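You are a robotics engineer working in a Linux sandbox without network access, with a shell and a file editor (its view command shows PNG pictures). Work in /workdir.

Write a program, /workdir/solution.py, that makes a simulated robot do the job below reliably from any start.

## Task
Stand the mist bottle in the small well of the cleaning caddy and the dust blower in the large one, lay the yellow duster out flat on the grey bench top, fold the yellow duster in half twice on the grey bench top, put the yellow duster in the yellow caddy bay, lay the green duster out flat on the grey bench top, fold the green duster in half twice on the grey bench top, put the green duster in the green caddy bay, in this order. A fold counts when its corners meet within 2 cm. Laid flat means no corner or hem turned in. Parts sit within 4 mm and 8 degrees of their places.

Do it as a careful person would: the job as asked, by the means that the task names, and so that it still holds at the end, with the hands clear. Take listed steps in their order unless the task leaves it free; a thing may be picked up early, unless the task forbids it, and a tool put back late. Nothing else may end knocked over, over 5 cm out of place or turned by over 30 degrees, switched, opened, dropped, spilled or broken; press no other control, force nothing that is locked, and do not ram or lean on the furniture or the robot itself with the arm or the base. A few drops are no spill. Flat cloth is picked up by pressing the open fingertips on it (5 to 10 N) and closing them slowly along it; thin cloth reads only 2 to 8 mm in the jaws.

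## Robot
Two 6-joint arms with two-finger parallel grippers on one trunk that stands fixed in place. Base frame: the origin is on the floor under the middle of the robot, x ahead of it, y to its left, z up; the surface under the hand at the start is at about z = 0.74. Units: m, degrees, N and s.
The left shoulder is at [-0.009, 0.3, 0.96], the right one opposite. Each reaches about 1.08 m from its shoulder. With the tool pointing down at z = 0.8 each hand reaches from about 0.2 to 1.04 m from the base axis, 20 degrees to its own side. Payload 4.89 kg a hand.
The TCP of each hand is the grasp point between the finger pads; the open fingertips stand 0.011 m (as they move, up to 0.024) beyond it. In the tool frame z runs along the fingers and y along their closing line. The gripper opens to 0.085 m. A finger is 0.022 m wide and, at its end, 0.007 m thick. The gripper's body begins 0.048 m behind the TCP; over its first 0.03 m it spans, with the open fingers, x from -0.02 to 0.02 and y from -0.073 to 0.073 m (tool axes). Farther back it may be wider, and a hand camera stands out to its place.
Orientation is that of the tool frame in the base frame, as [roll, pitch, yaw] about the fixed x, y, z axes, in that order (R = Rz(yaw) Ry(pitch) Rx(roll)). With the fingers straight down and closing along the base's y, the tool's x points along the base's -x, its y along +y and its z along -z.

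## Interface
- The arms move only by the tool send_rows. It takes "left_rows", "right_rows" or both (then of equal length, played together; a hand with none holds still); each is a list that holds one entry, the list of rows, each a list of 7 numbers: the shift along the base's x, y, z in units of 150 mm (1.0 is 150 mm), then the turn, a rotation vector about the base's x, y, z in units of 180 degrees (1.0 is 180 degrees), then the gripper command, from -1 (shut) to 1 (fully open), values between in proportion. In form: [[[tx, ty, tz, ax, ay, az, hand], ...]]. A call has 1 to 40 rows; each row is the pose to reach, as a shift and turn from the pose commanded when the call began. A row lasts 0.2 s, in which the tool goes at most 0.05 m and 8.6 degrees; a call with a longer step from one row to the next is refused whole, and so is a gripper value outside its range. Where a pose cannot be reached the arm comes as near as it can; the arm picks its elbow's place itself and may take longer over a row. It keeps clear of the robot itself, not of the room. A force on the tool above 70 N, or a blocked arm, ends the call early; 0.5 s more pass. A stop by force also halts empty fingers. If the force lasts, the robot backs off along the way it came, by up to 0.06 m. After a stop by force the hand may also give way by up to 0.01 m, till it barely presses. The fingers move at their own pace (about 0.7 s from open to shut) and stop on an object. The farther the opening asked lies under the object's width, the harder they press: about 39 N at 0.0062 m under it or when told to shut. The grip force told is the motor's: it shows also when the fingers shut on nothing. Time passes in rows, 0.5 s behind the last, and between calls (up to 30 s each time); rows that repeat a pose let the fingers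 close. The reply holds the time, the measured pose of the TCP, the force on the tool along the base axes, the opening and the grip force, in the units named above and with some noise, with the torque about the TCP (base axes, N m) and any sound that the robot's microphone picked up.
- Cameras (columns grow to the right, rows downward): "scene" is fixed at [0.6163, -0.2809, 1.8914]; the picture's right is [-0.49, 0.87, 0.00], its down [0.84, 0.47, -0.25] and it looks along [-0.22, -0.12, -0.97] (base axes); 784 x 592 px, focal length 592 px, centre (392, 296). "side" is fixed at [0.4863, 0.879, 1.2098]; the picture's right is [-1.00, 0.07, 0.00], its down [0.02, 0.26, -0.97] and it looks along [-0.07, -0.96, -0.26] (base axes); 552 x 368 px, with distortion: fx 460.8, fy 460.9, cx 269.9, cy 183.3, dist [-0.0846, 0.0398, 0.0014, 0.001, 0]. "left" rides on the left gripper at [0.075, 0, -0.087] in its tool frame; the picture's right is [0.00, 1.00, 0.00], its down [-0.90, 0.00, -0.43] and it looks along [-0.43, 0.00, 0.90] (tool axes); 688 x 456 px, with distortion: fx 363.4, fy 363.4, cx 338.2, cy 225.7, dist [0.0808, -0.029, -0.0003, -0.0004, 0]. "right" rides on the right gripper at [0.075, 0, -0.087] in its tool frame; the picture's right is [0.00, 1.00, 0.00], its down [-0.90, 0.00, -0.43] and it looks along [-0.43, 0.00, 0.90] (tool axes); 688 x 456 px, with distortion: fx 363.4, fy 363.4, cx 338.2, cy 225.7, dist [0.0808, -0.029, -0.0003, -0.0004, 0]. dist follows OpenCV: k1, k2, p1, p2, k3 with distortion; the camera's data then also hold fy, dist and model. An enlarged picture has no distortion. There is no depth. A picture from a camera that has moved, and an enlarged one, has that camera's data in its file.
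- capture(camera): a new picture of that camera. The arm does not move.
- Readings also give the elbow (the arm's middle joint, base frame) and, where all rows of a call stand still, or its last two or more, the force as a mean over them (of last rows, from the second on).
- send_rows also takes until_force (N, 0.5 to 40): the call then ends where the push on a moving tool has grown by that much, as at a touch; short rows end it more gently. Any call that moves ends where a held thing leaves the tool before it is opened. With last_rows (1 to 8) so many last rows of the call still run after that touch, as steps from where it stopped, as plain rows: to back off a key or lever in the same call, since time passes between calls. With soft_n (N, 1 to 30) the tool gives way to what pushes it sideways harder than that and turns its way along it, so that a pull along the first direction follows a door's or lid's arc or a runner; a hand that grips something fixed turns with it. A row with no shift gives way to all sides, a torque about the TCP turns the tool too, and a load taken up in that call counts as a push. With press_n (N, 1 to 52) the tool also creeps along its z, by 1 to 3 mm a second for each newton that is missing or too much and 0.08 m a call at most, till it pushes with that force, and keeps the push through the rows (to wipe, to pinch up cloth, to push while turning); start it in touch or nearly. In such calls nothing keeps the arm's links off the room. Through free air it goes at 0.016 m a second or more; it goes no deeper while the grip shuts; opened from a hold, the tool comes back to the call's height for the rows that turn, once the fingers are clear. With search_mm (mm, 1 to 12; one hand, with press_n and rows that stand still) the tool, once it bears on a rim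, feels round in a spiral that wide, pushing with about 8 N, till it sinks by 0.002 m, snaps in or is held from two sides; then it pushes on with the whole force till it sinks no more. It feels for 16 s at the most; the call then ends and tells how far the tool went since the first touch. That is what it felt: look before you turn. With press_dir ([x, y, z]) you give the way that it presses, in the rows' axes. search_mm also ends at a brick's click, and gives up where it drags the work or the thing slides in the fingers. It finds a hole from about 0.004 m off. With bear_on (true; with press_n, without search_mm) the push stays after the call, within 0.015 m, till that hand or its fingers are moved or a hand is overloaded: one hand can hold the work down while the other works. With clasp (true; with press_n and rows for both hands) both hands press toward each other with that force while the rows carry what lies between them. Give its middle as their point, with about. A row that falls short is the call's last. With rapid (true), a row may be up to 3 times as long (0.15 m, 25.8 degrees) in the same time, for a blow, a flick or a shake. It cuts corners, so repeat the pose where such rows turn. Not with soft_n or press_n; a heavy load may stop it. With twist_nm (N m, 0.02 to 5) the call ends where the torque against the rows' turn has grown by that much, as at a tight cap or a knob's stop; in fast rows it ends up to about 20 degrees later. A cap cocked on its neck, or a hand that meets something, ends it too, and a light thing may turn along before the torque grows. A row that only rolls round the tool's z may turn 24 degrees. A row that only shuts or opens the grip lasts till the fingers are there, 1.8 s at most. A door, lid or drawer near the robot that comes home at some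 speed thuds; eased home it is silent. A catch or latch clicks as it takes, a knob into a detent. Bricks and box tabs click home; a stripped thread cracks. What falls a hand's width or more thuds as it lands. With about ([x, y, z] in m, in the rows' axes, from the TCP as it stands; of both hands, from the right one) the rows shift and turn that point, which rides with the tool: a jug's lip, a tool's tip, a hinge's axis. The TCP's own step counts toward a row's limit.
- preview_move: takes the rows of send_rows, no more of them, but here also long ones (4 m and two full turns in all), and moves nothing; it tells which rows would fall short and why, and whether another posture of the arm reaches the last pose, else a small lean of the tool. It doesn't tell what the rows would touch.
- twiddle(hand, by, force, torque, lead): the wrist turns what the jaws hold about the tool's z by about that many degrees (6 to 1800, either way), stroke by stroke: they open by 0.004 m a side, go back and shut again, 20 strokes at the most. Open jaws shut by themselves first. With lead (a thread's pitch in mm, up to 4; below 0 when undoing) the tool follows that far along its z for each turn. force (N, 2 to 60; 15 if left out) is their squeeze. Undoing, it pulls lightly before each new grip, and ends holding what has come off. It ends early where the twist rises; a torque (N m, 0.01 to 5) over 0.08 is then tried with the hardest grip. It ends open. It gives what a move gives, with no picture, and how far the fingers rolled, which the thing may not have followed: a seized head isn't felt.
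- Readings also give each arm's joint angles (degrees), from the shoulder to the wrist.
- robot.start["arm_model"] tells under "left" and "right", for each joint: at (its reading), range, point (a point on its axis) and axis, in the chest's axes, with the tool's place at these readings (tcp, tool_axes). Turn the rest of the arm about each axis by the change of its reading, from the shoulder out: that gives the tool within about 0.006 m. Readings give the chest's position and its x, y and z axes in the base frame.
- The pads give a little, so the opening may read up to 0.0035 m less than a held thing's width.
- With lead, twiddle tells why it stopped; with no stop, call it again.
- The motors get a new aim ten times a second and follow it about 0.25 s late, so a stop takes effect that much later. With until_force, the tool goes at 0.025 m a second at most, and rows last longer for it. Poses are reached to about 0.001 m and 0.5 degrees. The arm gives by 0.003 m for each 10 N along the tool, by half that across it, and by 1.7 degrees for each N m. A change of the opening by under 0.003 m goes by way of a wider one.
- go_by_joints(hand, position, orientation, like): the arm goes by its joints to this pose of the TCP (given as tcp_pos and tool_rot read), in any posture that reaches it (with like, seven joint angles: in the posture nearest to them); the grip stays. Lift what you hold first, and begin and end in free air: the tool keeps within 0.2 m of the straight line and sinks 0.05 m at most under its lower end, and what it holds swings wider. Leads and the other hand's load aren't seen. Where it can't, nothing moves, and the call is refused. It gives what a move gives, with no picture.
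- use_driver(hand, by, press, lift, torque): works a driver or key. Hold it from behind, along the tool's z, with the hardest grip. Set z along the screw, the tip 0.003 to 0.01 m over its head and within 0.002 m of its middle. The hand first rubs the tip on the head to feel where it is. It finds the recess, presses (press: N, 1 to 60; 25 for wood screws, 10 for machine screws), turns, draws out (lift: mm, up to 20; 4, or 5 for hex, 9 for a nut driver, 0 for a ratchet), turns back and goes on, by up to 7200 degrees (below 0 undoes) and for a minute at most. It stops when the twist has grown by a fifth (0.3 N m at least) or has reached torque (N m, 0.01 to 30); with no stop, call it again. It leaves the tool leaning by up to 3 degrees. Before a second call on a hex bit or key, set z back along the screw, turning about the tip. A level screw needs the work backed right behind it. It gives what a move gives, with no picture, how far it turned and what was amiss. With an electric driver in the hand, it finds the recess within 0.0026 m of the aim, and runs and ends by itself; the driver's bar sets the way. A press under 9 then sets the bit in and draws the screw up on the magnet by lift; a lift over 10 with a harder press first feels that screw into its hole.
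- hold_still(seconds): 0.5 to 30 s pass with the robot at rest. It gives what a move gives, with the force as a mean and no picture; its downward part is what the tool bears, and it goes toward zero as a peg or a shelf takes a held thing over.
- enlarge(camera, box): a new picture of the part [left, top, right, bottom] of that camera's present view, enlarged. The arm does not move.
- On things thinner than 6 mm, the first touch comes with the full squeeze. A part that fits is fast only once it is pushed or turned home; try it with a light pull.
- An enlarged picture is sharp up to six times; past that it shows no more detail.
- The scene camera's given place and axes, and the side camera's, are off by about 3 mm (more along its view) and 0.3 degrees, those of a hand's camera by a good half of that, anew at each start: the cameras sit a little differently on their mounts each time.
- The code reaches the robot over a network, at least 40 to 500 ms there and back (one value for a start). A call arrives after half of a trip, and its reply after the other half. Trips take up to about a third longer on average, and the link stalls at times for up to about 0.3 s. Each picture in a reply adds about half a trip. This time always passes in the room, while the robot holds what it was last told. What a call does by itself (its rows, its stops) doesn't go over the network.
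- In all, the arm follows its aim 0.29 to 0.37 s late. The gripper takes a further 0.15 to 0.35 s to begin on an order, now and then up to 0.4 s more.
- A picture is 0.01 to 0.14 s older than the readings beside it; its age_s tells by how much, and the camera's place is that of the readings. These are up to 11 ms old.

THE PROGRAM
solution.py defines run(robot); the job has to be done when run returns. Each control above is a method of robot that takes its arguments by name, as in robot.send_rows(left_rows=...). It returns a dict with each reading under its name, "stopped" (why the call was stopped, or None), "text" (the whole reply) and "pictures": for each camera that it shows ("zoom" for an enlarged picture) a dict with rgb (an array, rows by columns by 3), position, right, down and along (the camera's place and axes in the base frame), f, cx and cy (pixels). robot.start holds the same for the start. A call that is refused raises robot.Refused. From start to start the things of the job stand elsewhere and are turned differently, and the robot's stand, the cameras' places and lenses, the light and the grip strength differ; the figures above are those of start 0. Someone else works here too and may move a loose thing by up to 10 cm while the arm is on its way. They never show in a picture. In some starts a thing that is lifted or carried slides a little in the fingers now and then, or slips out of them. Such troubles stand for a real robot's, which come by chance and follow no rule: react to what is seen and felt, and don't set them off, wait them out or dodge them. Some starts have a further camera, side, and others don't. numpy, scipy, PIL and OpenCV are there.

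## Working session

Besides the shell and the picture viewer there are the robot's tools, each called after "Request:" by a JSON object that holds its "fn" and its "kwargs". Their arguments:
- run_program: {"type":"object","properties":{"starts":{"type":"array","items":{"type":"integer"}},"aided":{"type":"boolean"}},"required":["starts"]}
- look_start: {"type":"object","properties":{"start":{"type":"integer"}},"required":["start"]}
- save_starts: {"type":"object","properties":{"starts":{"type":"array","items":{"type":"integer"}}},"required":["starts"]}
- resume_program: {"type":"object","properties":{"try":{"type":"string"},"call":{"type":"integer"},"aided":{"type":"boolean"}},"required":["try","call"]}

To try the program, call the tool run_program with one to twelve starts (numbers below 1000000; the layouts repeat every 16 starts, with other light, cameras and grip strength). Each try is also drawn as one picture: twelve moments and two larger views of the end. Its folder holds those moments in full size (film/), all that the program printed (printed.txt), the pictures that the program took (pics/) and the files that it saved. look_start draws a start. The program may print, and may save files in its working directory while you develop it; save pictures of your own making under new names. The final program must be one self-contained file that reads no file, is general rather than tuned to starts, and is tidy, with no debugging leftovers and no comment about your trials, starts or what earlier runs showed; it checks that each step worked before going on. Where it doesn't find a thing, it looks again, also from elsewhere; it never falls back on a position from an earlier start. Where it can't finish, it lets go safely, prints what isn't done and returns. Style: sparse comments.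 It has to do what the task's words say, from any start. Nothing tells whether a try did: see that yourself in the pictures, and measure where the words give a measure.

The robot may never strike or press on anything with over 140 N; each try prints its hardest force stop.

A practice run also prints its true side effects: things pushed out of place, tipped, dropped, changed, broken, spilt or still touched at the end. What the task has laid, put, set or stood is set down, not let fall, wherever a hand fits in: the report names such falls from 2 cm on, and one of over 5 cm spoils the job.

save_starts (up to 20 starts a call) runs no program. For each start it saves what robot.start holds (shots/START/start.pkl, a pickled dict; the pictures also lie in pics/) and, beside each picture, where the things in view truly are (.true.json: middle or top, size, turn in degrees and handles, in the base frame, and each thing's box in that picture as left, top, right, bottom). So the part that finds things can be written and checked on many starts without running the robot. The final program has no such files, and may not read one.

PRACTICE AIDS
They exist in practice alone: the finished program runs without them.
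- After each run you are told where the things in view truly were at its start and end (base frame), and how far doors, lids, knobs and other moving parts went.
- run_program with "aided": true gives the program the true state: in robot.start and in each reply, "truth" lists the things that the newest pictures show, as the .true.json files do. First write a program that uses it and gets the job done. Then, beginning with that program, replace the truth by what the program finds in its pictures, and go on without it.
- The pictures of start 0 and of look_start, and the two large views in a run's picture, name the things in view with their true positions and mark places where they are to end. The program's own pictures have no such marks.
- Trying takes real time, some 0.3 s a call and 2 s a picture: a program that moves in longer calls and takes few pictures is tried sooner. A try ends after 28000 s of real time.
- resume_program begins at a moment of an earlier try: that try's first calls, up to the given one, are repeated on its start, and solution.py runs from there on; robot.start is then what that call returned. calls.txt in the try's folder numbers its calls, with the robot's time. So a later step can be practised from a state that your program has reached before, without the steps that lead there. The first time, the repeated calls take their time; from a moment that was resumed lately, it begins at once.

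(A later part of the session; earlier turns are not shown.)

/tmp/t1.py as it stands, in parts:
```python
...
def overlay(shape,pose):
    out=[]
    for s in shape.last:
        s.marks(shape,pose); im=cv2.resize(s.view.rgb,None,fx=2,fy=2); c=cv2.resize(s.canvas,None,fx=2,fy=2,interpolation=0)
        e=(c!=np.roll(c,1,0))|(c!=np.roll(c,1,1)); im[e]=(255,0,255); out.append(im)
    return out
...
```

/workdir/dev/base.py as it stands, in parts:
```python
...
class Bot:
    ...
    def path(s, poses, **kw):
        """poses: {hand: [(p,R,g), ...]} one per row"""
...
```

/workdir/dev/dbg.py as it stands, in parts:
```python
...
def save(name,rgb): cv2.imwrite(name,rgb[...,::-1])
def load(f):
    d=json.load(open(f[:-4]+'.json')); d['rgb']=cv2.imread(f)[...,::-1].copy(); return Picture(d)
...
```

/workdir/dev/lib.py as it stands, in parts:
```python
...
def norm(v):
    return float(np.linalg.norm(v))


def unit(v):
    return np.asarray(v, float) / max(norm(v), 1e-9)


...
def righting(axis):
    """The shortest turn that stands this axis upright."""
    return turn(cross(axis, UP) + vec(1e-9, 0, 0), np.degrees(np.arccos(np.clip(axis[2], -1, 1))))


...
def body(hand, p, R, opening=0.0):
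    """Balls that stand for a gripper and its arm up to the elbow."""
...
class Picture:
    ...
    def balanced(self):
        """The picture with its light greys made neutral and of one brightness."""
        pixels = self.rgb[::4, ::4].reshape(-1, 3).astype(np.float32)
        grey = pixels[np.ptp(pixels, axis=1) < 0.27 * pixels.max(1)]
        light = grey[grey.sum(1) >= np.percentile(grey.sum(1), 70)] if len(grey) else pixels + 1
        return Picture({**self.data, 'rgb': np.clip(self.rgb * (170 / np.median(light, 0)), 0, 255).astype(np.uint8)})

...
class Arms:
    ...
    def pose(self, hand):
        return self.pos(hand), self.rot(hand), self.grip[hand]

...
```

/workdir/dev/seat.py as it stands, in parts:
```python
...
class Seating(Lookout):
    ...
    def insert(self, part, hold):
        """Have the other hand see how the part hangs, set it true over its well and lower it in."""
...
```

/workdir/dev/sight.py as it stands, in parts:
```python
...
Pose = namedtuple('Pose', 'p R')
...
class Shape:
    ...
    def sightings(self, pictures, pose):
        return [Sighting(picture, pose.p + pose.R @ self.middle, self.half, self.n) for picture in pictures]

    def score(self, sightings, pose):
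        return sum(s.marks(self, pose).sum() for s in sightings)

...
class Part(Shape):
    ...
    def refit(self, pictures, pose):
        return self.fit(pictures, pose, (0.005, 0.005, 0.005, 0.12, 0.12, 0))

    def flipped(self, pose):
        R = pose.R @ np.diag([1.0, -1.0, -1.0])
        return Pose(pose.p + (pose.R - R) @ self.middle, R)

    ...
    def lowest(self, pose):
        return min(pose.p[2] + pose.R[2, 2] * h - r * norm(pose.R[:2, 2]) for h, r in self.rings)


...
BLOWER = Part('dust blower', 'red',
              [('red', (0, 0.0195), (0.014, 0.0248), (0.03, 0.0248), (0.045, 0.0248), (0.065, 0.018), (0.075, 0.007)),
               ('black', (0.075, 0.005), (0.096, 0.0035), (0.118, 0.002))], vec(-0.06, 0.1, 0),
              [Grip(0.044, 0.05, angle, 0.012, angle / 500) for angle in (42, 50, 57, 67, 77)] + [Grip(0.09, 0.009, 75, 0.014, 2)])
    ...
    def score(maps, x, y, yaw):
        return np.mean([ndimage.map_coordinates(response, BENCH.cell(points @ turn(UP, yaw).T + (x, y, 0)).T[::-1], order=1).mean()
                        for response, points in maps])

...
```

View /tmp/m.png

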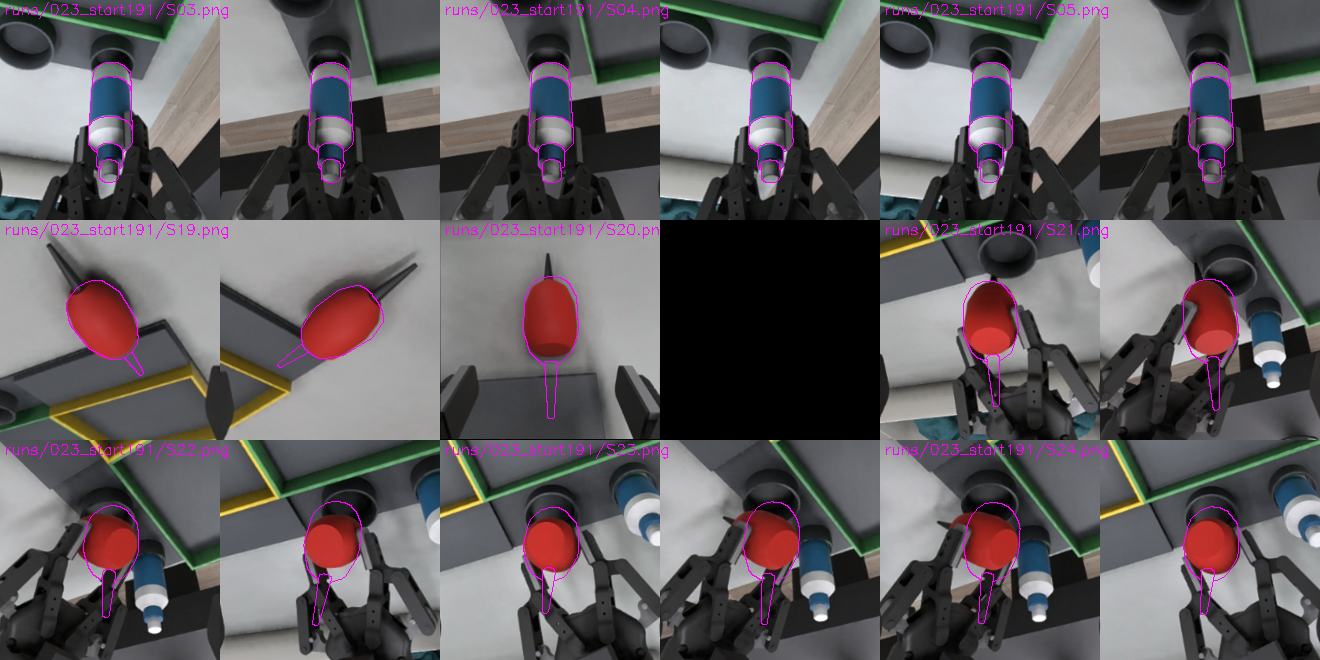

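```bash
cd /workdir; ls runs/023_start191/pics | sed -n '1,8p;100,112p' | tr '\n' ' '; sed -n 140,146p runs/023_start191/calls.txt | cut -c1-150; cat > /tmp/t9.py <<'E'
import sys,os,glob; sys.path.insert(0,'/tmp'); os.chdir('/tmp')
from t1 import *
from seat import *
# arm gaps at stops
import re
for f in sorted(glob.glob('/workdir/runs/023_*/log.txt')):
    for l in open(f):
        if 'MISHAP out of reach' in l or 'passed its limit' in l and 'MISHAP' in l:
            m=re.findall(r'(left|right) (\[[^\]]*\]) (\[[^\]]*\]) F\S+ \S+ \S+ w=(\S+)',l)
            B=[body(h,np.array(eval(p)),Rot.from_euler('xyz',eval(r),degrees=True).as_matrix(),float(w)) for h,p,r,w in m]
            D=np.linalg.norm(B[0][:,None,:3]-B[1][None,:,:3],axis=2)-B[0][:,None,3]-B[1][None,:,3]
            i,j=np.unravel_index(D.argmin(),D.shape); print(f[-12:-8],round(D.min(),3),i,j,fmt(B[0][i]),fmt(B[1][j]),len(B[0]),[x[1:3] for x in m])
E
python3 /tmp/t9.py; grep -v "slack\|stock\|tub \|walls\|register\|caddy\|stops so" runs/023_start204/log.txt | sed -n '/STEP dust/,$p' | cut -c1-240 | head -32
```

```text
000_left.json 000_left.png 000_right.json 000_right.png 000_scene.json 000_scene.png 000_side.json 000_side.png 173_left.png 175_left.json 175_left.png 178_left.json 178_left.png 184_right.json 184_right.png 187_right.json 187_right.png 190_right.json 190_right.png 192_right.json 192_right.png 140 297.7 s capture
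141 304.4 s send_rows
142 304.6 s capture
143 307.9 s send_rows
144 308.1 s capture
145 316.9 s send_rows
146 317.1 s capture
t176 0.065 20 34 [0.239,-0.079,1.186,0.058] [0.214,-0.213,1.304,0.058] 35 [('[0.324, -0.0562, 0.9601]', '[179.8, 21.2, -165.5]'), ('[0.4393, -0.054, 0.836]', '[179.9, -42.1, 179.8]')]
t179 0.066 19 34 [0.231,-0.131,1.208,0.045] [0.201,-0.246,1.328,0.058] 35 [('[0.3233, -0.1077, 0.966]', '[-180.0, 21.5, -165.7]'), ('[0.4351, -0.107, 0.8377]', '[-179.9, -42.0, 165.2]')]
t189 0.065 19 34 [0.234,-0.133,1.206,0.045] [0.201,-0.246,1.327,0.058] 35 [('[0.3248, -0.1091, 0.9641]', '[179.8, 21.3, -165.7]'), ('[0.4351, -0.1057, 0.836]', '[-180.0, -42.0, 165.3]')]
t195 0.065 19 34 [0.229,-0.137,1.206,0.045] [0.199,-0.247,1.329,0.058] 35 [('[0.3231, -0.1141, 0.9651]', '[-179.7, 21.9, -165.3]'), ('[0.4346, -0.1074, 0.8391]', '[179.7, -41.9, 165.2]')]
t204 0.049 14 20 [0.375,0.21,1.065,0.026] [0.399,0.079,1.056,0.058] 35 [('[0.3751, 0.2133, 0.9622]', '[179.8, 22.7, 90.0]'), ('[0.3773, 0.0793, 0.8148]', '[175.0, -0.8, -100.5]')]
[64|119|c28] STEP dust blower
[71|126|c31] inspect right 0.2159 [0.54,0.074,0.938] [0.405,0.13,0.938]
[71|129|c32] found dust blower ((0.9285 [0.51,0.192,0.742] [-0.004,-0.009,1.]) (0.7595 [0.484,0.176,0.776] [0.868,0.497,0.017])) (TRUE [0.509,0.191,0.799] 0)
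[71|129|c32] off [131.117,95.503,-2.059]
[71|131|c32] plan 1495 0.5053 left (0.044 0.05 42 0.012 0.084) 0.082 [-0.579,0.335,-0.743] [-0.644,0.372,0.669] -> [-0.579,0.335,-0.743] [-0.644,0.372,0.669] z 0.8489 views 1.645 0
[78|139|c34] own view 0.8588 [-0.07,-1.916,0.] (TRUE [0.509,0.191,0.799] 0)
[82|142|c35] at left [0.5162, 0.1847, 0.7943] [179.7, -42.1, 150.1] F[-0.1, -0.5, -0.7] w=0.0823 ff=0.0
[84|144|c36] shut left [0.5162, 0.1848, 0.7943] [179.7, -42.0, 150.1] F[0.15, -0.05, 0.06] w=0.0489 ff=21.0
[87|146|c37]    note: stopped in row 4 (left hand): the held thing left the tool; the commanded pose is now the measured one
[87|146|c37] MISHAP stopped in row 4 (left hand): the held thing left the tool; the commanded pose is now the measured one left [0.5152, 0.187, 0.849] [-180.0, -42.3, 149.9] F[0.6, 0.3, 0.0] w=0.0 ff=15.3 right [0.5612, -0.4378, 0.9993] [-1
[113|197|c48] inspect right 0.3326 [0.309,0.246,0.914] [0.328,0.1,0.914]
[113|200|c49] found dust blower ((0.9033 [0.395,0.178,0.768] [0.886,0.455,-0.085]) (0.8969 [0.396,0.177,0.766] [0.877,0.479,-0.047])) (TRUE [0.4,0.18,0.763] 90)
[113|200|c49] off [16.146,83.123,24.518]
[113|203|c49] plan 152 2.424 right (0.044 0.05 57 0.012 0.114) 0.082 [-0.611,-0.15,-0.777] [-0.66,-0.445,0.605] -> [0.217,0.81,-0.545] [-0.141,-0.526,-0.839] z 0.8465 views 0.6396 5
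[119|209|c51] own view 0.772 [-0.008,0.052,0.] (TRUE [0.4,0.18,0.763] 90)
[123|212|c52] at right [0.4405, 0.1984, 0.7729] [167.2, -37.6, -145.7] F[-1.0, 1.0, 0.0] w=0.0823 ff=0.1
[125|214|c53] shut right [0.4406, 0.1985, 0.7732] [167.3, -37.5, -145.7] F[0.06, -0.07, 0.29] w=0.0486 ff=20.7
[137|231|c58] inspect left 0.6173 [0.306,0.114,0.99] [0.379,0.215,0.963]
[137|234|c59] in hand 0.7806 [-0.915,16.294,20.665] 27.98 (TRUE [0.378,0.095,0.803] 176) well [0.379,0.093,0.744]
[144|244|c63] inspect left 0.5429 [0.379,0.214,0.963] [0.483,0.154,0.963]
[144|247|c64] in hand 0.877 [2.187,13.369,16.07] 17.77 (TRUE [0.378,0.097,0.803] 173) well [0.376,0.094,0.744]
[152|258|c68] inspect left 0.5931 [0.481,0.155,0.963] [0.357,0.167,0.99]
[152|260|c69] in hand 0.9393 [4.909,8.434,18.048] 21.35 (TRUE [0.38,0.094,0.803] 173) well [0.376,0.094,0.744]
[155|264|c70]    note: right hand out of reach, approached as far as the arm can: row 3 (row 3: the arm would meet the other arm; short by 0.003 m and 5.0 degrees)
[161|275|c73] inspect left 0.7177 [0.376,0.214,0.963] [0.481,0.154,0.963]
[161|279|c74] in hand 0.9675 [7.195,6.344,16.562] 5.751 (TRUE [0.383,0.098,0.803] 176) well [0.375,0.093,0.744]
[168|289|c78] inspect left 0.9742 [0.461,0.178,0.963] [0.375,0.214,0.963]
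[168|291|c79] in hand 0.9716 [6.351,3.419,16.641] 1.754 (TRUE [0.383,0.096,0.803] 179) well [0.376,0.094,0.744]
[170|294|c80]    note: stopped in row 2 (right hand): the force on the tool passed its limit at 87 N (the readings are from after the stop); the commanded pose is now the measured one
[170|294|c80] MISHAP stopped in row 2 (right hand): the force on the tool passed its limit at 87 N (the readings are from after the stop); the commanded pose is now the measured one left [0.3751, 0.2133, 0.9622] [179.8, 22.7, 90.0] F[-0.2, 
[175|300|c83] lowered 0.0549 0 right [0.3774, 0.08, 0.8149] [175.2, -0.4, -100.5] F[0.1, -0.5, 4.5] w=0.0526 ff=15.9
[199|333|c94] inspect right 0.5238 [0.299,0.061,0.948] [0.395,0.14,0.921]
```

```bash
cd /workdir; cat > /tmp/t10.py <<'E'
import sys,os,glob; sys.path.insert(0,'/tmp'); os.chdir('/tmp')
from t1 import *
from seat import *
def pics(run,calls): return [load(glob.glob(f'/workdir/runs/{run}/pics/{c:03d}_*.png')[0]).balanced() for c in calls]
if __name__=='__main__':
  rows=[]
  for run,calls,p,ax in (('023_start191',(142,144),(0.64,0.061,0.762),(-0.049,-0.997,0.063)),('023_start204',(47,49),(0.395,0.178,0.768),(0.886,0.455,-0.085))):
    P=pics(run,calls); pose=Pose(vec(*p),righting(unit(ax)).T); S=BLOWER.sightings(P,pose)
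    for name,g in (('same',pose),('flip',BLOWER.flipped(pose)),('flip2',Pose(pose.p+pose.R[:,2]*0.066,BLOWER.flipped(pose).R))):
        q,f=BLOWER.refit(P,g); print(run,name,round(q,3),round(BLOWER.score(BLOWER.sightings(P,f),f)),fmt(f.p),fmt(f.R[:,2]),round(BLOWER.lowest(f),3))
    rows.append(np.hstack(overlay(BLOWER,f)+[cv2.resize(np.array([(0,0,0),(255,255,255),(90,90,90),(255,255,0),(0,255,0),(0,0,255),(255,0,0)],np.uint8)[s.tones],None,fx=2,fy=2,interpolation=0) for s in BLOWER.last[:1]]))
  save('/tmp/m.png',np.vstack(rows))
E
python3 /tmp/t10.py
```

```text
023_start191 same 0.819 6515 [0.642,0.062,0.757] [-0.008,-0.991,0.136] 0.734
023_start191 flip 0.884 7247 [0.637,-0.006,0.775] [0.028,0.987,-0.158] 0.744
023_start191 flip2 0.88 7272 [0.639,-0.006,0.771] [-0.004,0.996,-0.084] 0.742Traceback (most recent call last):
  File "/tmp/t10.py", line 8, in <module>
    P=pics(run,calls); pose=Pose(vec(*p),righting(unit(ax)).T); S=BLOWER.sightings(P,pose)
  File "/tmp/t10.py", line 4, in pics
    def pics(run,calls): return [load(glob.glob(f'/workdir/runs/{run}/pics/{c:03d}_*.png')[0]).balanced() for c in calls]
                                      ~~~~~~~~~~~~~~~~~~~~~~~~~~~~~~~~~~~~~~~~~~~~~~~~~~~~^^^
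IndexError: list index out of range
```

View /tmp/m.png

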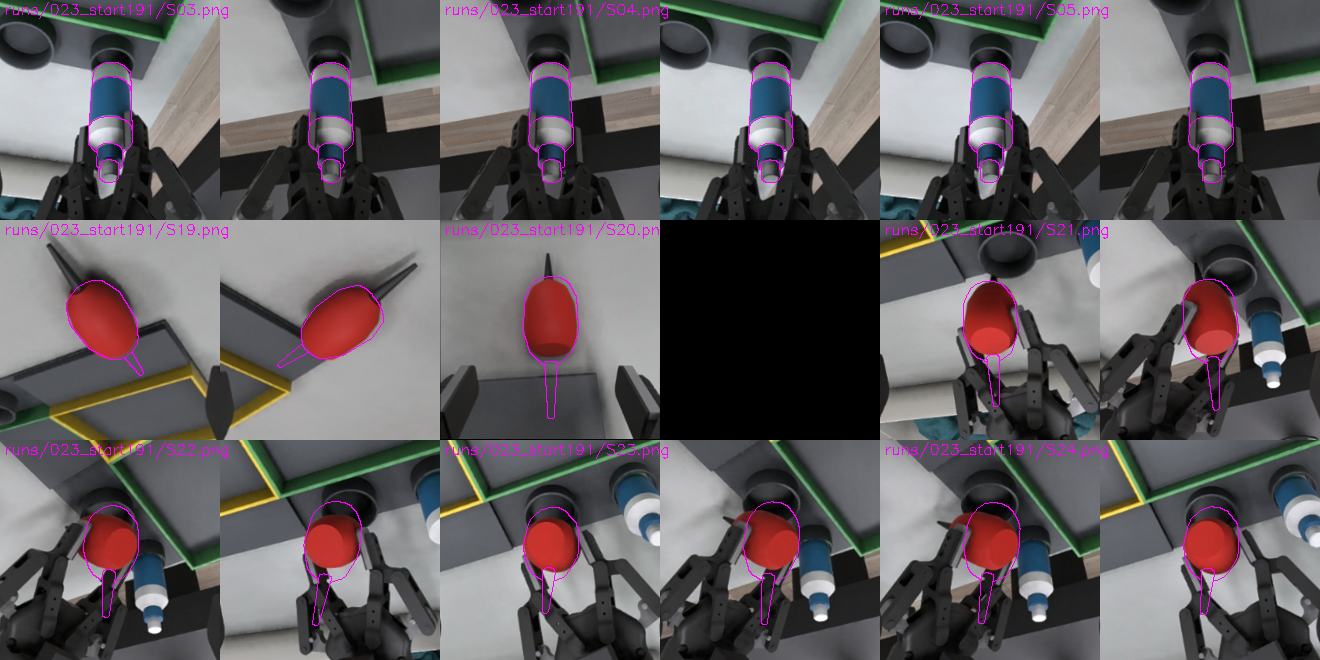

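```bash
cd /workdir; ls runs/023_start191/pics/*.png | xargs -n1 basename | tr '\n' ' '; echo; ls runs/023_start204/pics/*.png | xargs -n1 basename | tr '\n' ' '; cat runs/023_start191/pics/142_left.json; sed -n 45,50p runs/023_start204/calls.txt; cat runs/023_start204/pics/000_left.json | head -c 600
```

```text
000_left.png 000_right.png 000_scene.png 000_side.png 002_left.png 003_right.png 006_left.png 007_right.png 010_left.png 012_left.png 015_left.png 023_right.png 025_right.png 032_right.png 034_right.png 041_right.png 043_right.png 050_right.png 052_right.png 059_right.png 061_right.png 075_left.png 076_right.png 078_left.png 079_right.png 082_left.png 084_left.png 087_left.png 094_right.png 096_right.png 102_right.png 104_right.png 110_right.png 113_right.png 118_right.png 121_right.png 126_right.png 129_right.png 141_left.png 142_right.png 144_left.png 145_right.png 148_left.png 150_left.png 152_left.png 159_right.png 161_right.png 168_left.png 171_left.png 173_left.png 175_left.png 178_left.png 184_right.png 187_right.png 190_right.png 192_right.png 195_right.png 197_right.png 203_right.png 205_right.png 210_right.png 212_right.png 224_left.png 225_right.png 227_left.png 228_right.png 230_left.png 232_left.png 235_left.png 241_right.png 243_right.png 250_right.png 252_right.png 
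000_left.png 000_right.png 000_scene.png 000_side.png 002_left.png 003_right.png 006_left.png 007_right.png 010_left.png 012_left.png 015_left.png 023_right.png 026_right.png 034_right.png 036_right.png 039_right.png 041_right.png 044_left.png 053_left.png 054_right.png 057_left.png 058_right.png 061_right.png 063_right.png 066_right.png 073_left.png 076_left.png 080_left.png 082_left.png 085_left.png 088_left.png 091_left.png 094_left.png 097_left.png 099_left.png 109_left.png 110_right.png 112_left.png 113_right.png 116_right.png 118_right.png 121_right.png 128_left.png 130_left.png 136_left.png 138_left.png 144_left.png 146_left.png 151_left.png 154_left.png 159_left.png 161_left.png 173_left.png 174_right.png 176_left.png 177_right.png 180_left.png 182_left.png 45 96.0 s capture
46 110.0 s send_rows
47 110.1 s capture
48 113.3 s send_rows
49 113.4 s capture
50 119.2 s send_rows
{"position": [0.3929, -0.0761, 1.0988], "right": [-0.001, 1.0, -0.001], "down": [0.9024, 0.0013, 0.4309], "along": [0.4309, -0.0004, -0.9024], "f": 363.4, "cx": 338.2, "cy": 225.7, "fy": 363.4, "dist": [0.0808, -0.029, -0.0003, -0.0004, 0], "model": "radial", "age_s": 0.025}cat: runs/023_start191/pics/142_left.json: No such file or directory
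```

```bash
cd /workdir; sed -i 's/(142,144)/(173,175)/; s/(47,49)/(61,63)/' /tmp/t10.py; python3 /tmp/t10.py
```

```text
023_start191 same 0.894 7355 [0.64,0.061,0.76] [-0.046,-0.993,0.11] 0.737
023_start191 flip 0.888 7091 [0.637,-0.003,0.768] [0.02,0.993,-0.117] 0.738
023_start191 flip2 0.887 7097 [0.637,-0.003,0.767] [0.021,0.993,-0.117] 0.738
023_start204 same 0.906 7173 [0.395,0.178,0.767] [0.881,0.467,-0.074] 0.739
023_start204 flip 0.907 7036 [0.452,0.209,0.764] [-0.87,-0.493,0.005] 0.739
023_start204 flip2 0.906 7049 [0.452,0.208,0.763] [-0.877,-0.48,0.014] 0.739
```

View /tmp/m.png

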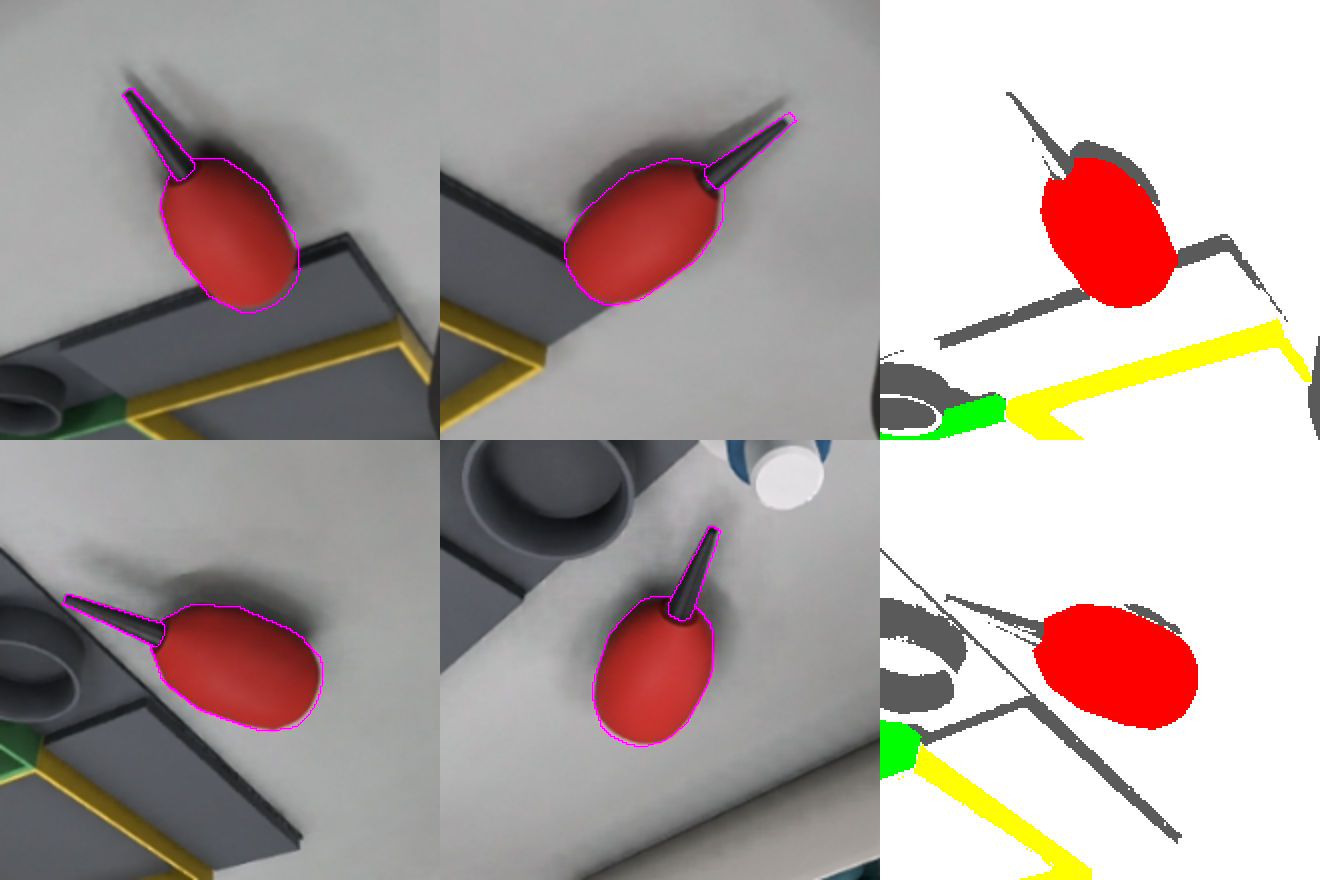

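```bash
cd /workdir; grep -h -m1 "stock" runs/023_start*/log.txt | cut -c1-90; grep -h -m1 "\] tub" runs/023_start*/log.txt | cut -c1-90 | tr '\n' ';'; echo; for s in 195 207; do echo == $s; grep -v "stock\|tub \|walls\|register\|caddy\|stops so\|inspect\| off " runs/023_start$s/log.txt | cut -c1-250 | sed -n "$([ $s = 195 ] && echo 1,17p || echo '/STEP dust/,+7p')"; done; echo; grep  "found\|plan\|own\| at \|shut\|in hand\|lowered" runs/023_start179/log.txt | head -8 | cut -c1-230;  grep  "found\|plan\|own\| at \|shut\|in hand\|lowered" runs/023_start188/log.txt | head -8 | cut -c1-230; tail -12 runs/023_start189/log.txt | cut -c1-250
```

```text
[7|40|c6] stock wall 1.038 -0.928 basket 0.6685 [0.474,0.328,0.74] mid -0.001 {yellow:[0.5
[8|32|c6] stock wall 1.038 -0.972 basket 0.8558 [0.51,0.282,0.74] mid -0.047 {yellow:[0.51
[7|39|c6] stock wall 1.036 -0.928 basket 0.7768 [0.51,0.328,0.74] mid -0.0009474 {yellow:[
[6|31|c6] stock wall 0.984 -0.776 basket 0.7696 [0.458,0.48,0.74] mid 0 {yellow:[0.463,-0.
[8|31|c6] stock wall 1.038 -0.928 basket 0.5478 [0.508,0.326,0.74] mid -0.002991 {yellow:[
[6|30|c6] stock wall 0.982 -0.876 basket 0.7685 [0.46,0.382,0.74] mid 0 {yellow:[0.342,-0.
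[6|49|c6] stock wall 0.986 -0.776 basket 0.7853 [0.458,0.48,0.74] mid 0 {yellow:[0.596,-0.
[8|38|c6] stock wall 1.036 -0.974 basket 0.7618 [0.508,0.282,0.74] mid -0.047 {yellow:[0.6
[7|37|c6] stock wall 1.04 -0.928 basket 0.7188 [0.508,0.328,0.74] mid -0.001064 {yellow:[0
[6|48|c6] stock wall 1.042 -0.978 basket 0.7206 [0.507,0.279,0.74] mid -0.05045 {yellow:[0
[6|48|c6] stock wall 0.992 -0.778 basket 0.8056 [0.46,0.48,0.74] mid 0 {yellow:[0.601,-0.3
[6|46|c6] stock wall 1.042 -0.932 basket 0.7141 [0.508,0.326,0.74] mid -0.003 {yellow:[0.5
[7|27|c6] tub 0.4133 [0.635,-0.775,0.74] -10.23;[8|17|c6] tub 0.584 [0.597,-0.735,0.74] 10.29;[7|26|c6] tub 0.5441 [0.619,-0.725,0.74] -14.39;[6|21|c6] tub 0.6035 [0.54,-0.616,0.74] -4.468;[8|24|c6] tub 0.6073 [0.515,-0.697,0.74] -16.73;[6|15|c6] tub 0.6717 [0.429,-0.657,0.74] -5.067;[6|29|c6] tub 0.613 [0.504,-0.383,0.74] 9.013;[8|26|c6] tub 0.5282 [0.556,-0.603,0.74] 10.78;[7|24|c6] tub 0.492 [0.657,-0.753,0.74] -11.84;[6|35|c6] tub 0.5893 [0.598,-0.738,0.74] 10.18;[6|31|c6] tub 0.6147 [0.509,-0.383,0.74] 8.913;[6|22|c6] tub 0.4752 [0.659,-0.756,0.74] -11.85;
== 195
[6|48|c6] STEP mist bottle
[22|65|c10] found mist bottle ((0.875 [0.472,0.123,0.758] [-0.999,-0.022,-0.023]) (0.8594 [0.473,0.121,0.761] [-0.998,0.013,-0.055])) (TRUE [0.415,0.122,0.758] 90)
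[22|68|c10] slack 0.01364 0 ()
[22|68|c10] MISHAP no hold on the mist bottle within reach left [0.4847, 0.0165, 0.9101] [-180.0, 22.6, -60.4] F[0.0, -0.15, 0.05] w=0.0853 ff=0.0 right [0.5619, -0.4882, 0.9983] [179.9, -0.1, 179.8] F[-0.35, 0.09, -0.23] w=0.0854 ff=0.1
[34|82|c14] found mist bottle ((0.8801 [0.473,0.126,0.757] [-0.998,-0.053,0.017]) (0.8803 [0.472,0.126,0.758] [-0.998,-0.059,0.019])) (TRUE [0.415,0.122,0.758] 90)
[34|84|c14] slack 0.01577 38 ((5.64 right (0.102 75 0.8)) (5.641 right (0.102 75 0.8)) (5.643 right (0.102 75 0.8)))
[34|84|c14] plan 38 5.64 right (0.102 0.02 75 0.016 0.8) 0.03 [0.213,0.633,-0.744] [-0.977,0.114,-0.182] -> [-0.837,0.483,-0.259] [-0.224,0.129,0.966] z 0.9021 views 0.635 0
[41|91|c16] own view 0.805 [-2.399,-1.919,0.] (TRUE [0.415,0.122,0.758] 90)
[45|94|c17] at right [0.3704, 0.1068, 0.7727] [139.2, 10.5, 173.5] F[-0.3, 0.9, -0.2] w=0.0297 ff=0.0
[48|97|c19] MISHAP the fingers met something left [0.5599, 0.3898, 1.0004] [-179.9, -0.1, -179.8] F[0.4, 0.0, -0.8] w=0.0853 ff=0.1 right [0.3546, 0.0621, 0.8256] [139.2, 10.5, 173.5] F[-0.1, -0.4, 0.5] w=0.0305 ff=0.0
[55|109|c23] found mist bottle ((0.8945 [0.471,0.125,0.754] [-0.998,-0.045,0.034]) (0.8946 [0.471,0.125,0.755] [-0.998,-0.047,0.03])) (TRUE [0.415,0.122,0.758] 90)
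[55|110|c23] slack 0.01495 44 ((5.75 right (0.102 75 0.8)) (5.798 left (0.102 75 0.8)) (5.804 right (0.102 75 0.8)))
[55|111|c23] plan 44 5.75 right (0.102 0.02 75 0.016 0.8) 0.03 [0.206,0.631,-0.748] [-0.979,0.123,-0.166] -> [-0.933,0.25,-0.259] [-0.25,0.067,0.966] z 0.9021 views 0.7788 0
[64|119|c25] own view 0.7796 [-3.436,-3.633,0.] (TRUE [0.415,0.122,0.758] 90)
[68|127|c26] at right [0.3666, 0.1111, 0.7765] [139.4, 9.3, 173.3] F[-0.2, -0.8, -0.1] w=0.03 ff=0.1
[71|137|c28] MISHAP the fingers met something left [0.5592, 0.3896, 1.0002] [180.0, 0.1, -180.0] F[0.4, -1.1, 0.4] w=0.0853 ff=0.1 right [0.3521, 0.0668, 0.8288] [139.4, 9.3, 173.3] F[0.4, 0.1, -0.7] w=0.0304 ff=0.0
[78|148|c32] found mist bottle ((0.8909 [0.471,0.126,0.755] [-0.998,-0.053,0.022]) (0.8909 [0.472,0.124,0.758] [-1.,-0.016,-0.024])) (TRUE [0.415,0.122,0.758] 90)
== 207
[85|149|c42] STEP dust blower
[93|162|c46] found dust blower ((0.9264 [0.64,-0.002,0.77] [0.021,0.989,-0.149]) (0.9214 [0.64,-0.003,0.77] [0.01,0.991,-0.135])) (TRUE [0.64,0.056,0.76] 97)
[93|168|c46] slack 0 0 ()
[93|168|c46] MISHAP no hold on the dust blower within reach left [0.5615, 0.4379, 1.0003] [-179.7, 0.0, 180.0] F[-0.07, -0.02, 0.17] w=0.0852 ff=0.1 right [0.5343, -0.0256, 0.9146] [179.8, 22.9, -150.0] F[-0.13, -0.27, 0.29] w=0.0853 ff=0.1
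[101|181|c50] found dust blower ((0.9068 [0.638,-0.003,0.772] [0.05,0.985,-0.166]) (0.9004 [0.64,-0.004,0.769] [-0.008,0.996,-0.089])) (TRUE [0.64,0.056,0.76] 97)
[101|183|c50] slack 0 0 ()
[101|183|c50] MISHAP no hold on the dust blower within reach left [0.5597, 0.4371, 0.9998] [179.8, 0.2, 180.0] F[-0.06, -0.2, -0.07] w=0.0852 ff=0.1 right [0.5354, 0.1019, 0.9138] [179.9, 22.4, 149.8] F[0.22, 0.71, 0.2] w=0.0853 ff=0.2
[108|193|c54] found dust blower ((0.91 [0.639,-0.003,0.772] [0.052,0.983,-0.175]) (0.904 [0.64,-0.004,0.769] [0.008,0.993,-0.115])) (TRUE [0.64,0.056,0.76] 97)

[27|49|c10] found mist bottle ((0.8781 [0.473,0.125,0.758] [-0.999,-0.043,0.012]) (0.8795 [0.473,0.124,0.758] [-0.999,-0.034,0.018])) (TRUE [0.415,0.121,0.758] 90)
[27|51|c10] plan 38 5.622 right (0.102 0.02 75 0.016 0.8) 0.03 [0.223,0.631,-0.743] [-0.975,0.125,-0.186] -> [-0.933,0.25,-0.259] [-0.25,0.067,0.966] z 0.9021 views 0.7876 0
[36|58|c12] own view 0.7999 [-0.757,-0.598,0.] (TRUE [0.415,0.121,0.758] 90)
[42|62|c13] at right [0.3671, 0.1093, 0.7726] [139.1, 10.6, 172.8] F[0.0, -0.1, 0.9] w=0.0299 ff=0.0
[43|63|c14] shut right [0.3671, 0.1093, 0.7725] [139.1, 10.6, 172.7] F[-0.08, 0.09, 0.13] w=0.0207 ff=30.2
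[58|88|c20] in hand 0.8159 [1.237,2.157,4.569] 2.555 (TRUE [0.337,-0.101,0.844] 2) well [0.339,-0.104,0.744]
[66|96|c22] lowered 0.04 0.0377 right [0.3566, -0.1099, 0.8484] [175.4, -77.1, 169.5] F[-0.4, 0.4, 1.2] w=0.0207 ff=29.5
[78|120|c28] found mist bottle ((0.897 [0.338,-0.103,0.744] [-0.004,-0.007,1.]) (0.5881 [0.293,-0.103,0.763] [0.978,-0.193,-0.073])) (TRUE [0.338,-0.104,0.8] 0)
[25|68|c10] found mist bottle ((0.8395 [0.411,0.163,0.758] [0.223,-0.964,0.146]) (0.5898 [0.431,0.08,0.77] [-0.219,0.965,-0.144])) (TRUE [0.425,0.108,0.766] 82)
[25|70|c10] plan 286 4.807 left (0.102 0.02 75 0.016 0.8) 0.052 [-0.19,0.076,-0.979] [0.18,-0.977,-0.111] -> [-0.483,-0.837,-0.259] [-0.129,-0.224,0.966] z 0.9021 views 0.5139 1
[29|75|c12] own view 0.8247 [0.155,-0.585,0.] (TRUE [0.425,0.108,0.766] 82)
[33|78|c13] at left [0.4373, 0.0634, 0.789] [170.0, 6.4, -79.7] F[0.5, 0.2, 0.1] w=0.0524 ff=0.0
[35|79|c14] shut left [0.4373, 0.0635, 0.789] [170.0, 6.4, -79.7] F[0.04, -0.23, -0.01] w=0.0208 ff=22.0
[62|122|c27] found mist bottle ((0.9159 [0.418,0.164,0.76] [0.133,-0.983,0.124]) (0.9053 [0.417,0.163,0.758] [0.149,-0.98,0.134])) (TRUE [0.426,0.107,0.766] 82)
[62|125|c27] plan 407 5.082 left (0.102 0.02 75 0.016 0.8) 0.052 [-0.185,0.115,-0.976] [0.089,-0.987,-0.133] -> [-0.483,-0.837,-0.259] [-0.129,-0.224,0.966] z 0.9021 views 0.4651 1
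[74|135|c29] own view 0.7794 [-0.315,-1.38,0.] (TRUE [0.426,0.107,0.766] 82)
[267|395|c100] TIGHT ((-0.0259 0.1 0.09971 0.3784) [0.475,-0.081,0.886] [0.409,-0.119,0.993] mist bottle)
[276|409|c106] caddy 0.6252 [0.486,-0.206,0.74] 0.2032
[276|410|c106] walls 0.9473 1
[276|414|c106] tub 0.5264 [0.558,-0.603,0.74] 10.86
[276|420|c106] stock wall 1.036 -0.974 basket 0.7478 [0.508,0.282,0.74] mid -0.047 {yellow:[0.65,-0.583,0.74] green:[0.496,-0.614,0.74]} {mist bottle:(([0.336,-0.106,0.739] [0.011,0.013,1.])) dust blower:(([0.433,-0.106,0.748] [-0.324,0.126,0.938]) (
[294|434|c109] inspect left 0.4571 [0.314,-0.161,0.939] [0.333,-0.015,0.939]
[294|436|c110] caddy 0.7186 [0.487,-0.205,0.74] 0.3625
[294|437|c110]   register 0.8188 [0.398,-0.614,-1.508] 0.3208
[294|437|c110]   register 0.629 [0.718,0.439,-1.781] 0.1133
[294|439|c110] found dust blower ((0.9381 [0.433,-0.107,0.753] [-0.327,0.155,0.932]) (0.8263 [0.404,-0.077,0.783] [0.598,-0.801,-0.025])) (TRUE [0.415,-0.097,0.805] 21)
[294|439|c110] off [7.244,-1.951,8.606]
[294|439|c110] DONE dust blower False
```

```bash
cd /workdir; ls; ls dev; wc -l dev/*.py; cat solution.py
```

```text
dev
pics
runs
shots
solution.py
start0
__pycache__
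base.py
cloth.py
cloth_015.py
cloth_018.py
cloth_020.py
cloth_old.py
corn.py
corner_t.py
counter
data
dbg.py
fake.py
hands.py
lib.py
lib_015.py
lib_018.py
lib_020.py
lib_022.py
mkset.py
montage.py
ol_t.py
pick.py
plan_t.py
pol_t.py
seat.py
seq.py
sharp_t.py
show.py
sight.py
sight_022.py
stereo_t.py
story.py
top.py
   281 dev/base.py
   672 dev/cloth.py
   540 dev/cloth_015.py
   626 dev/cloth_018.py
   672 dev/cloth_020.py
   370 dev/cloth_old.py
    15 dev/corn.py
    46 dev/corner_t.py
    83 dev/dbg.py
    61 dev/fake.py
   172 dev/hands.py
   460 dev/lib.py
   392 dev/lib_015.py
   401 dev/lib_018.py
   408 dev/lib_020.py
   448 dev/lib_022.py
    33 dev/mkset.py
    17 dev/montage.py
    13 dev/ol_t.py
    13 dev/pick.py
    12 dev/plan_t.py
    17 dev/pol_t.py
   205 dev/seat.py
    21 dev/seq.py
    14 dev/sharp_t.py
    12 dev/show.py
   249 dev/sight.py
   237 dev/sight_022.py
     6 dev/stereo_t.py
    20 dev/story.py
    14 dev/top.py
  6530 total
import sys; sys.path.insert(0,'/workdir/dev')
from seat import *
@guarded
def run(robot):
    w=Seating(Arms(robot)); w.take_stock()
    for part in PARTS: log('STEP',part.name); log('DONE',part.name,w.seat(part,3))
    w.travel({h:w.rest(h) for h in SIDE})
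```

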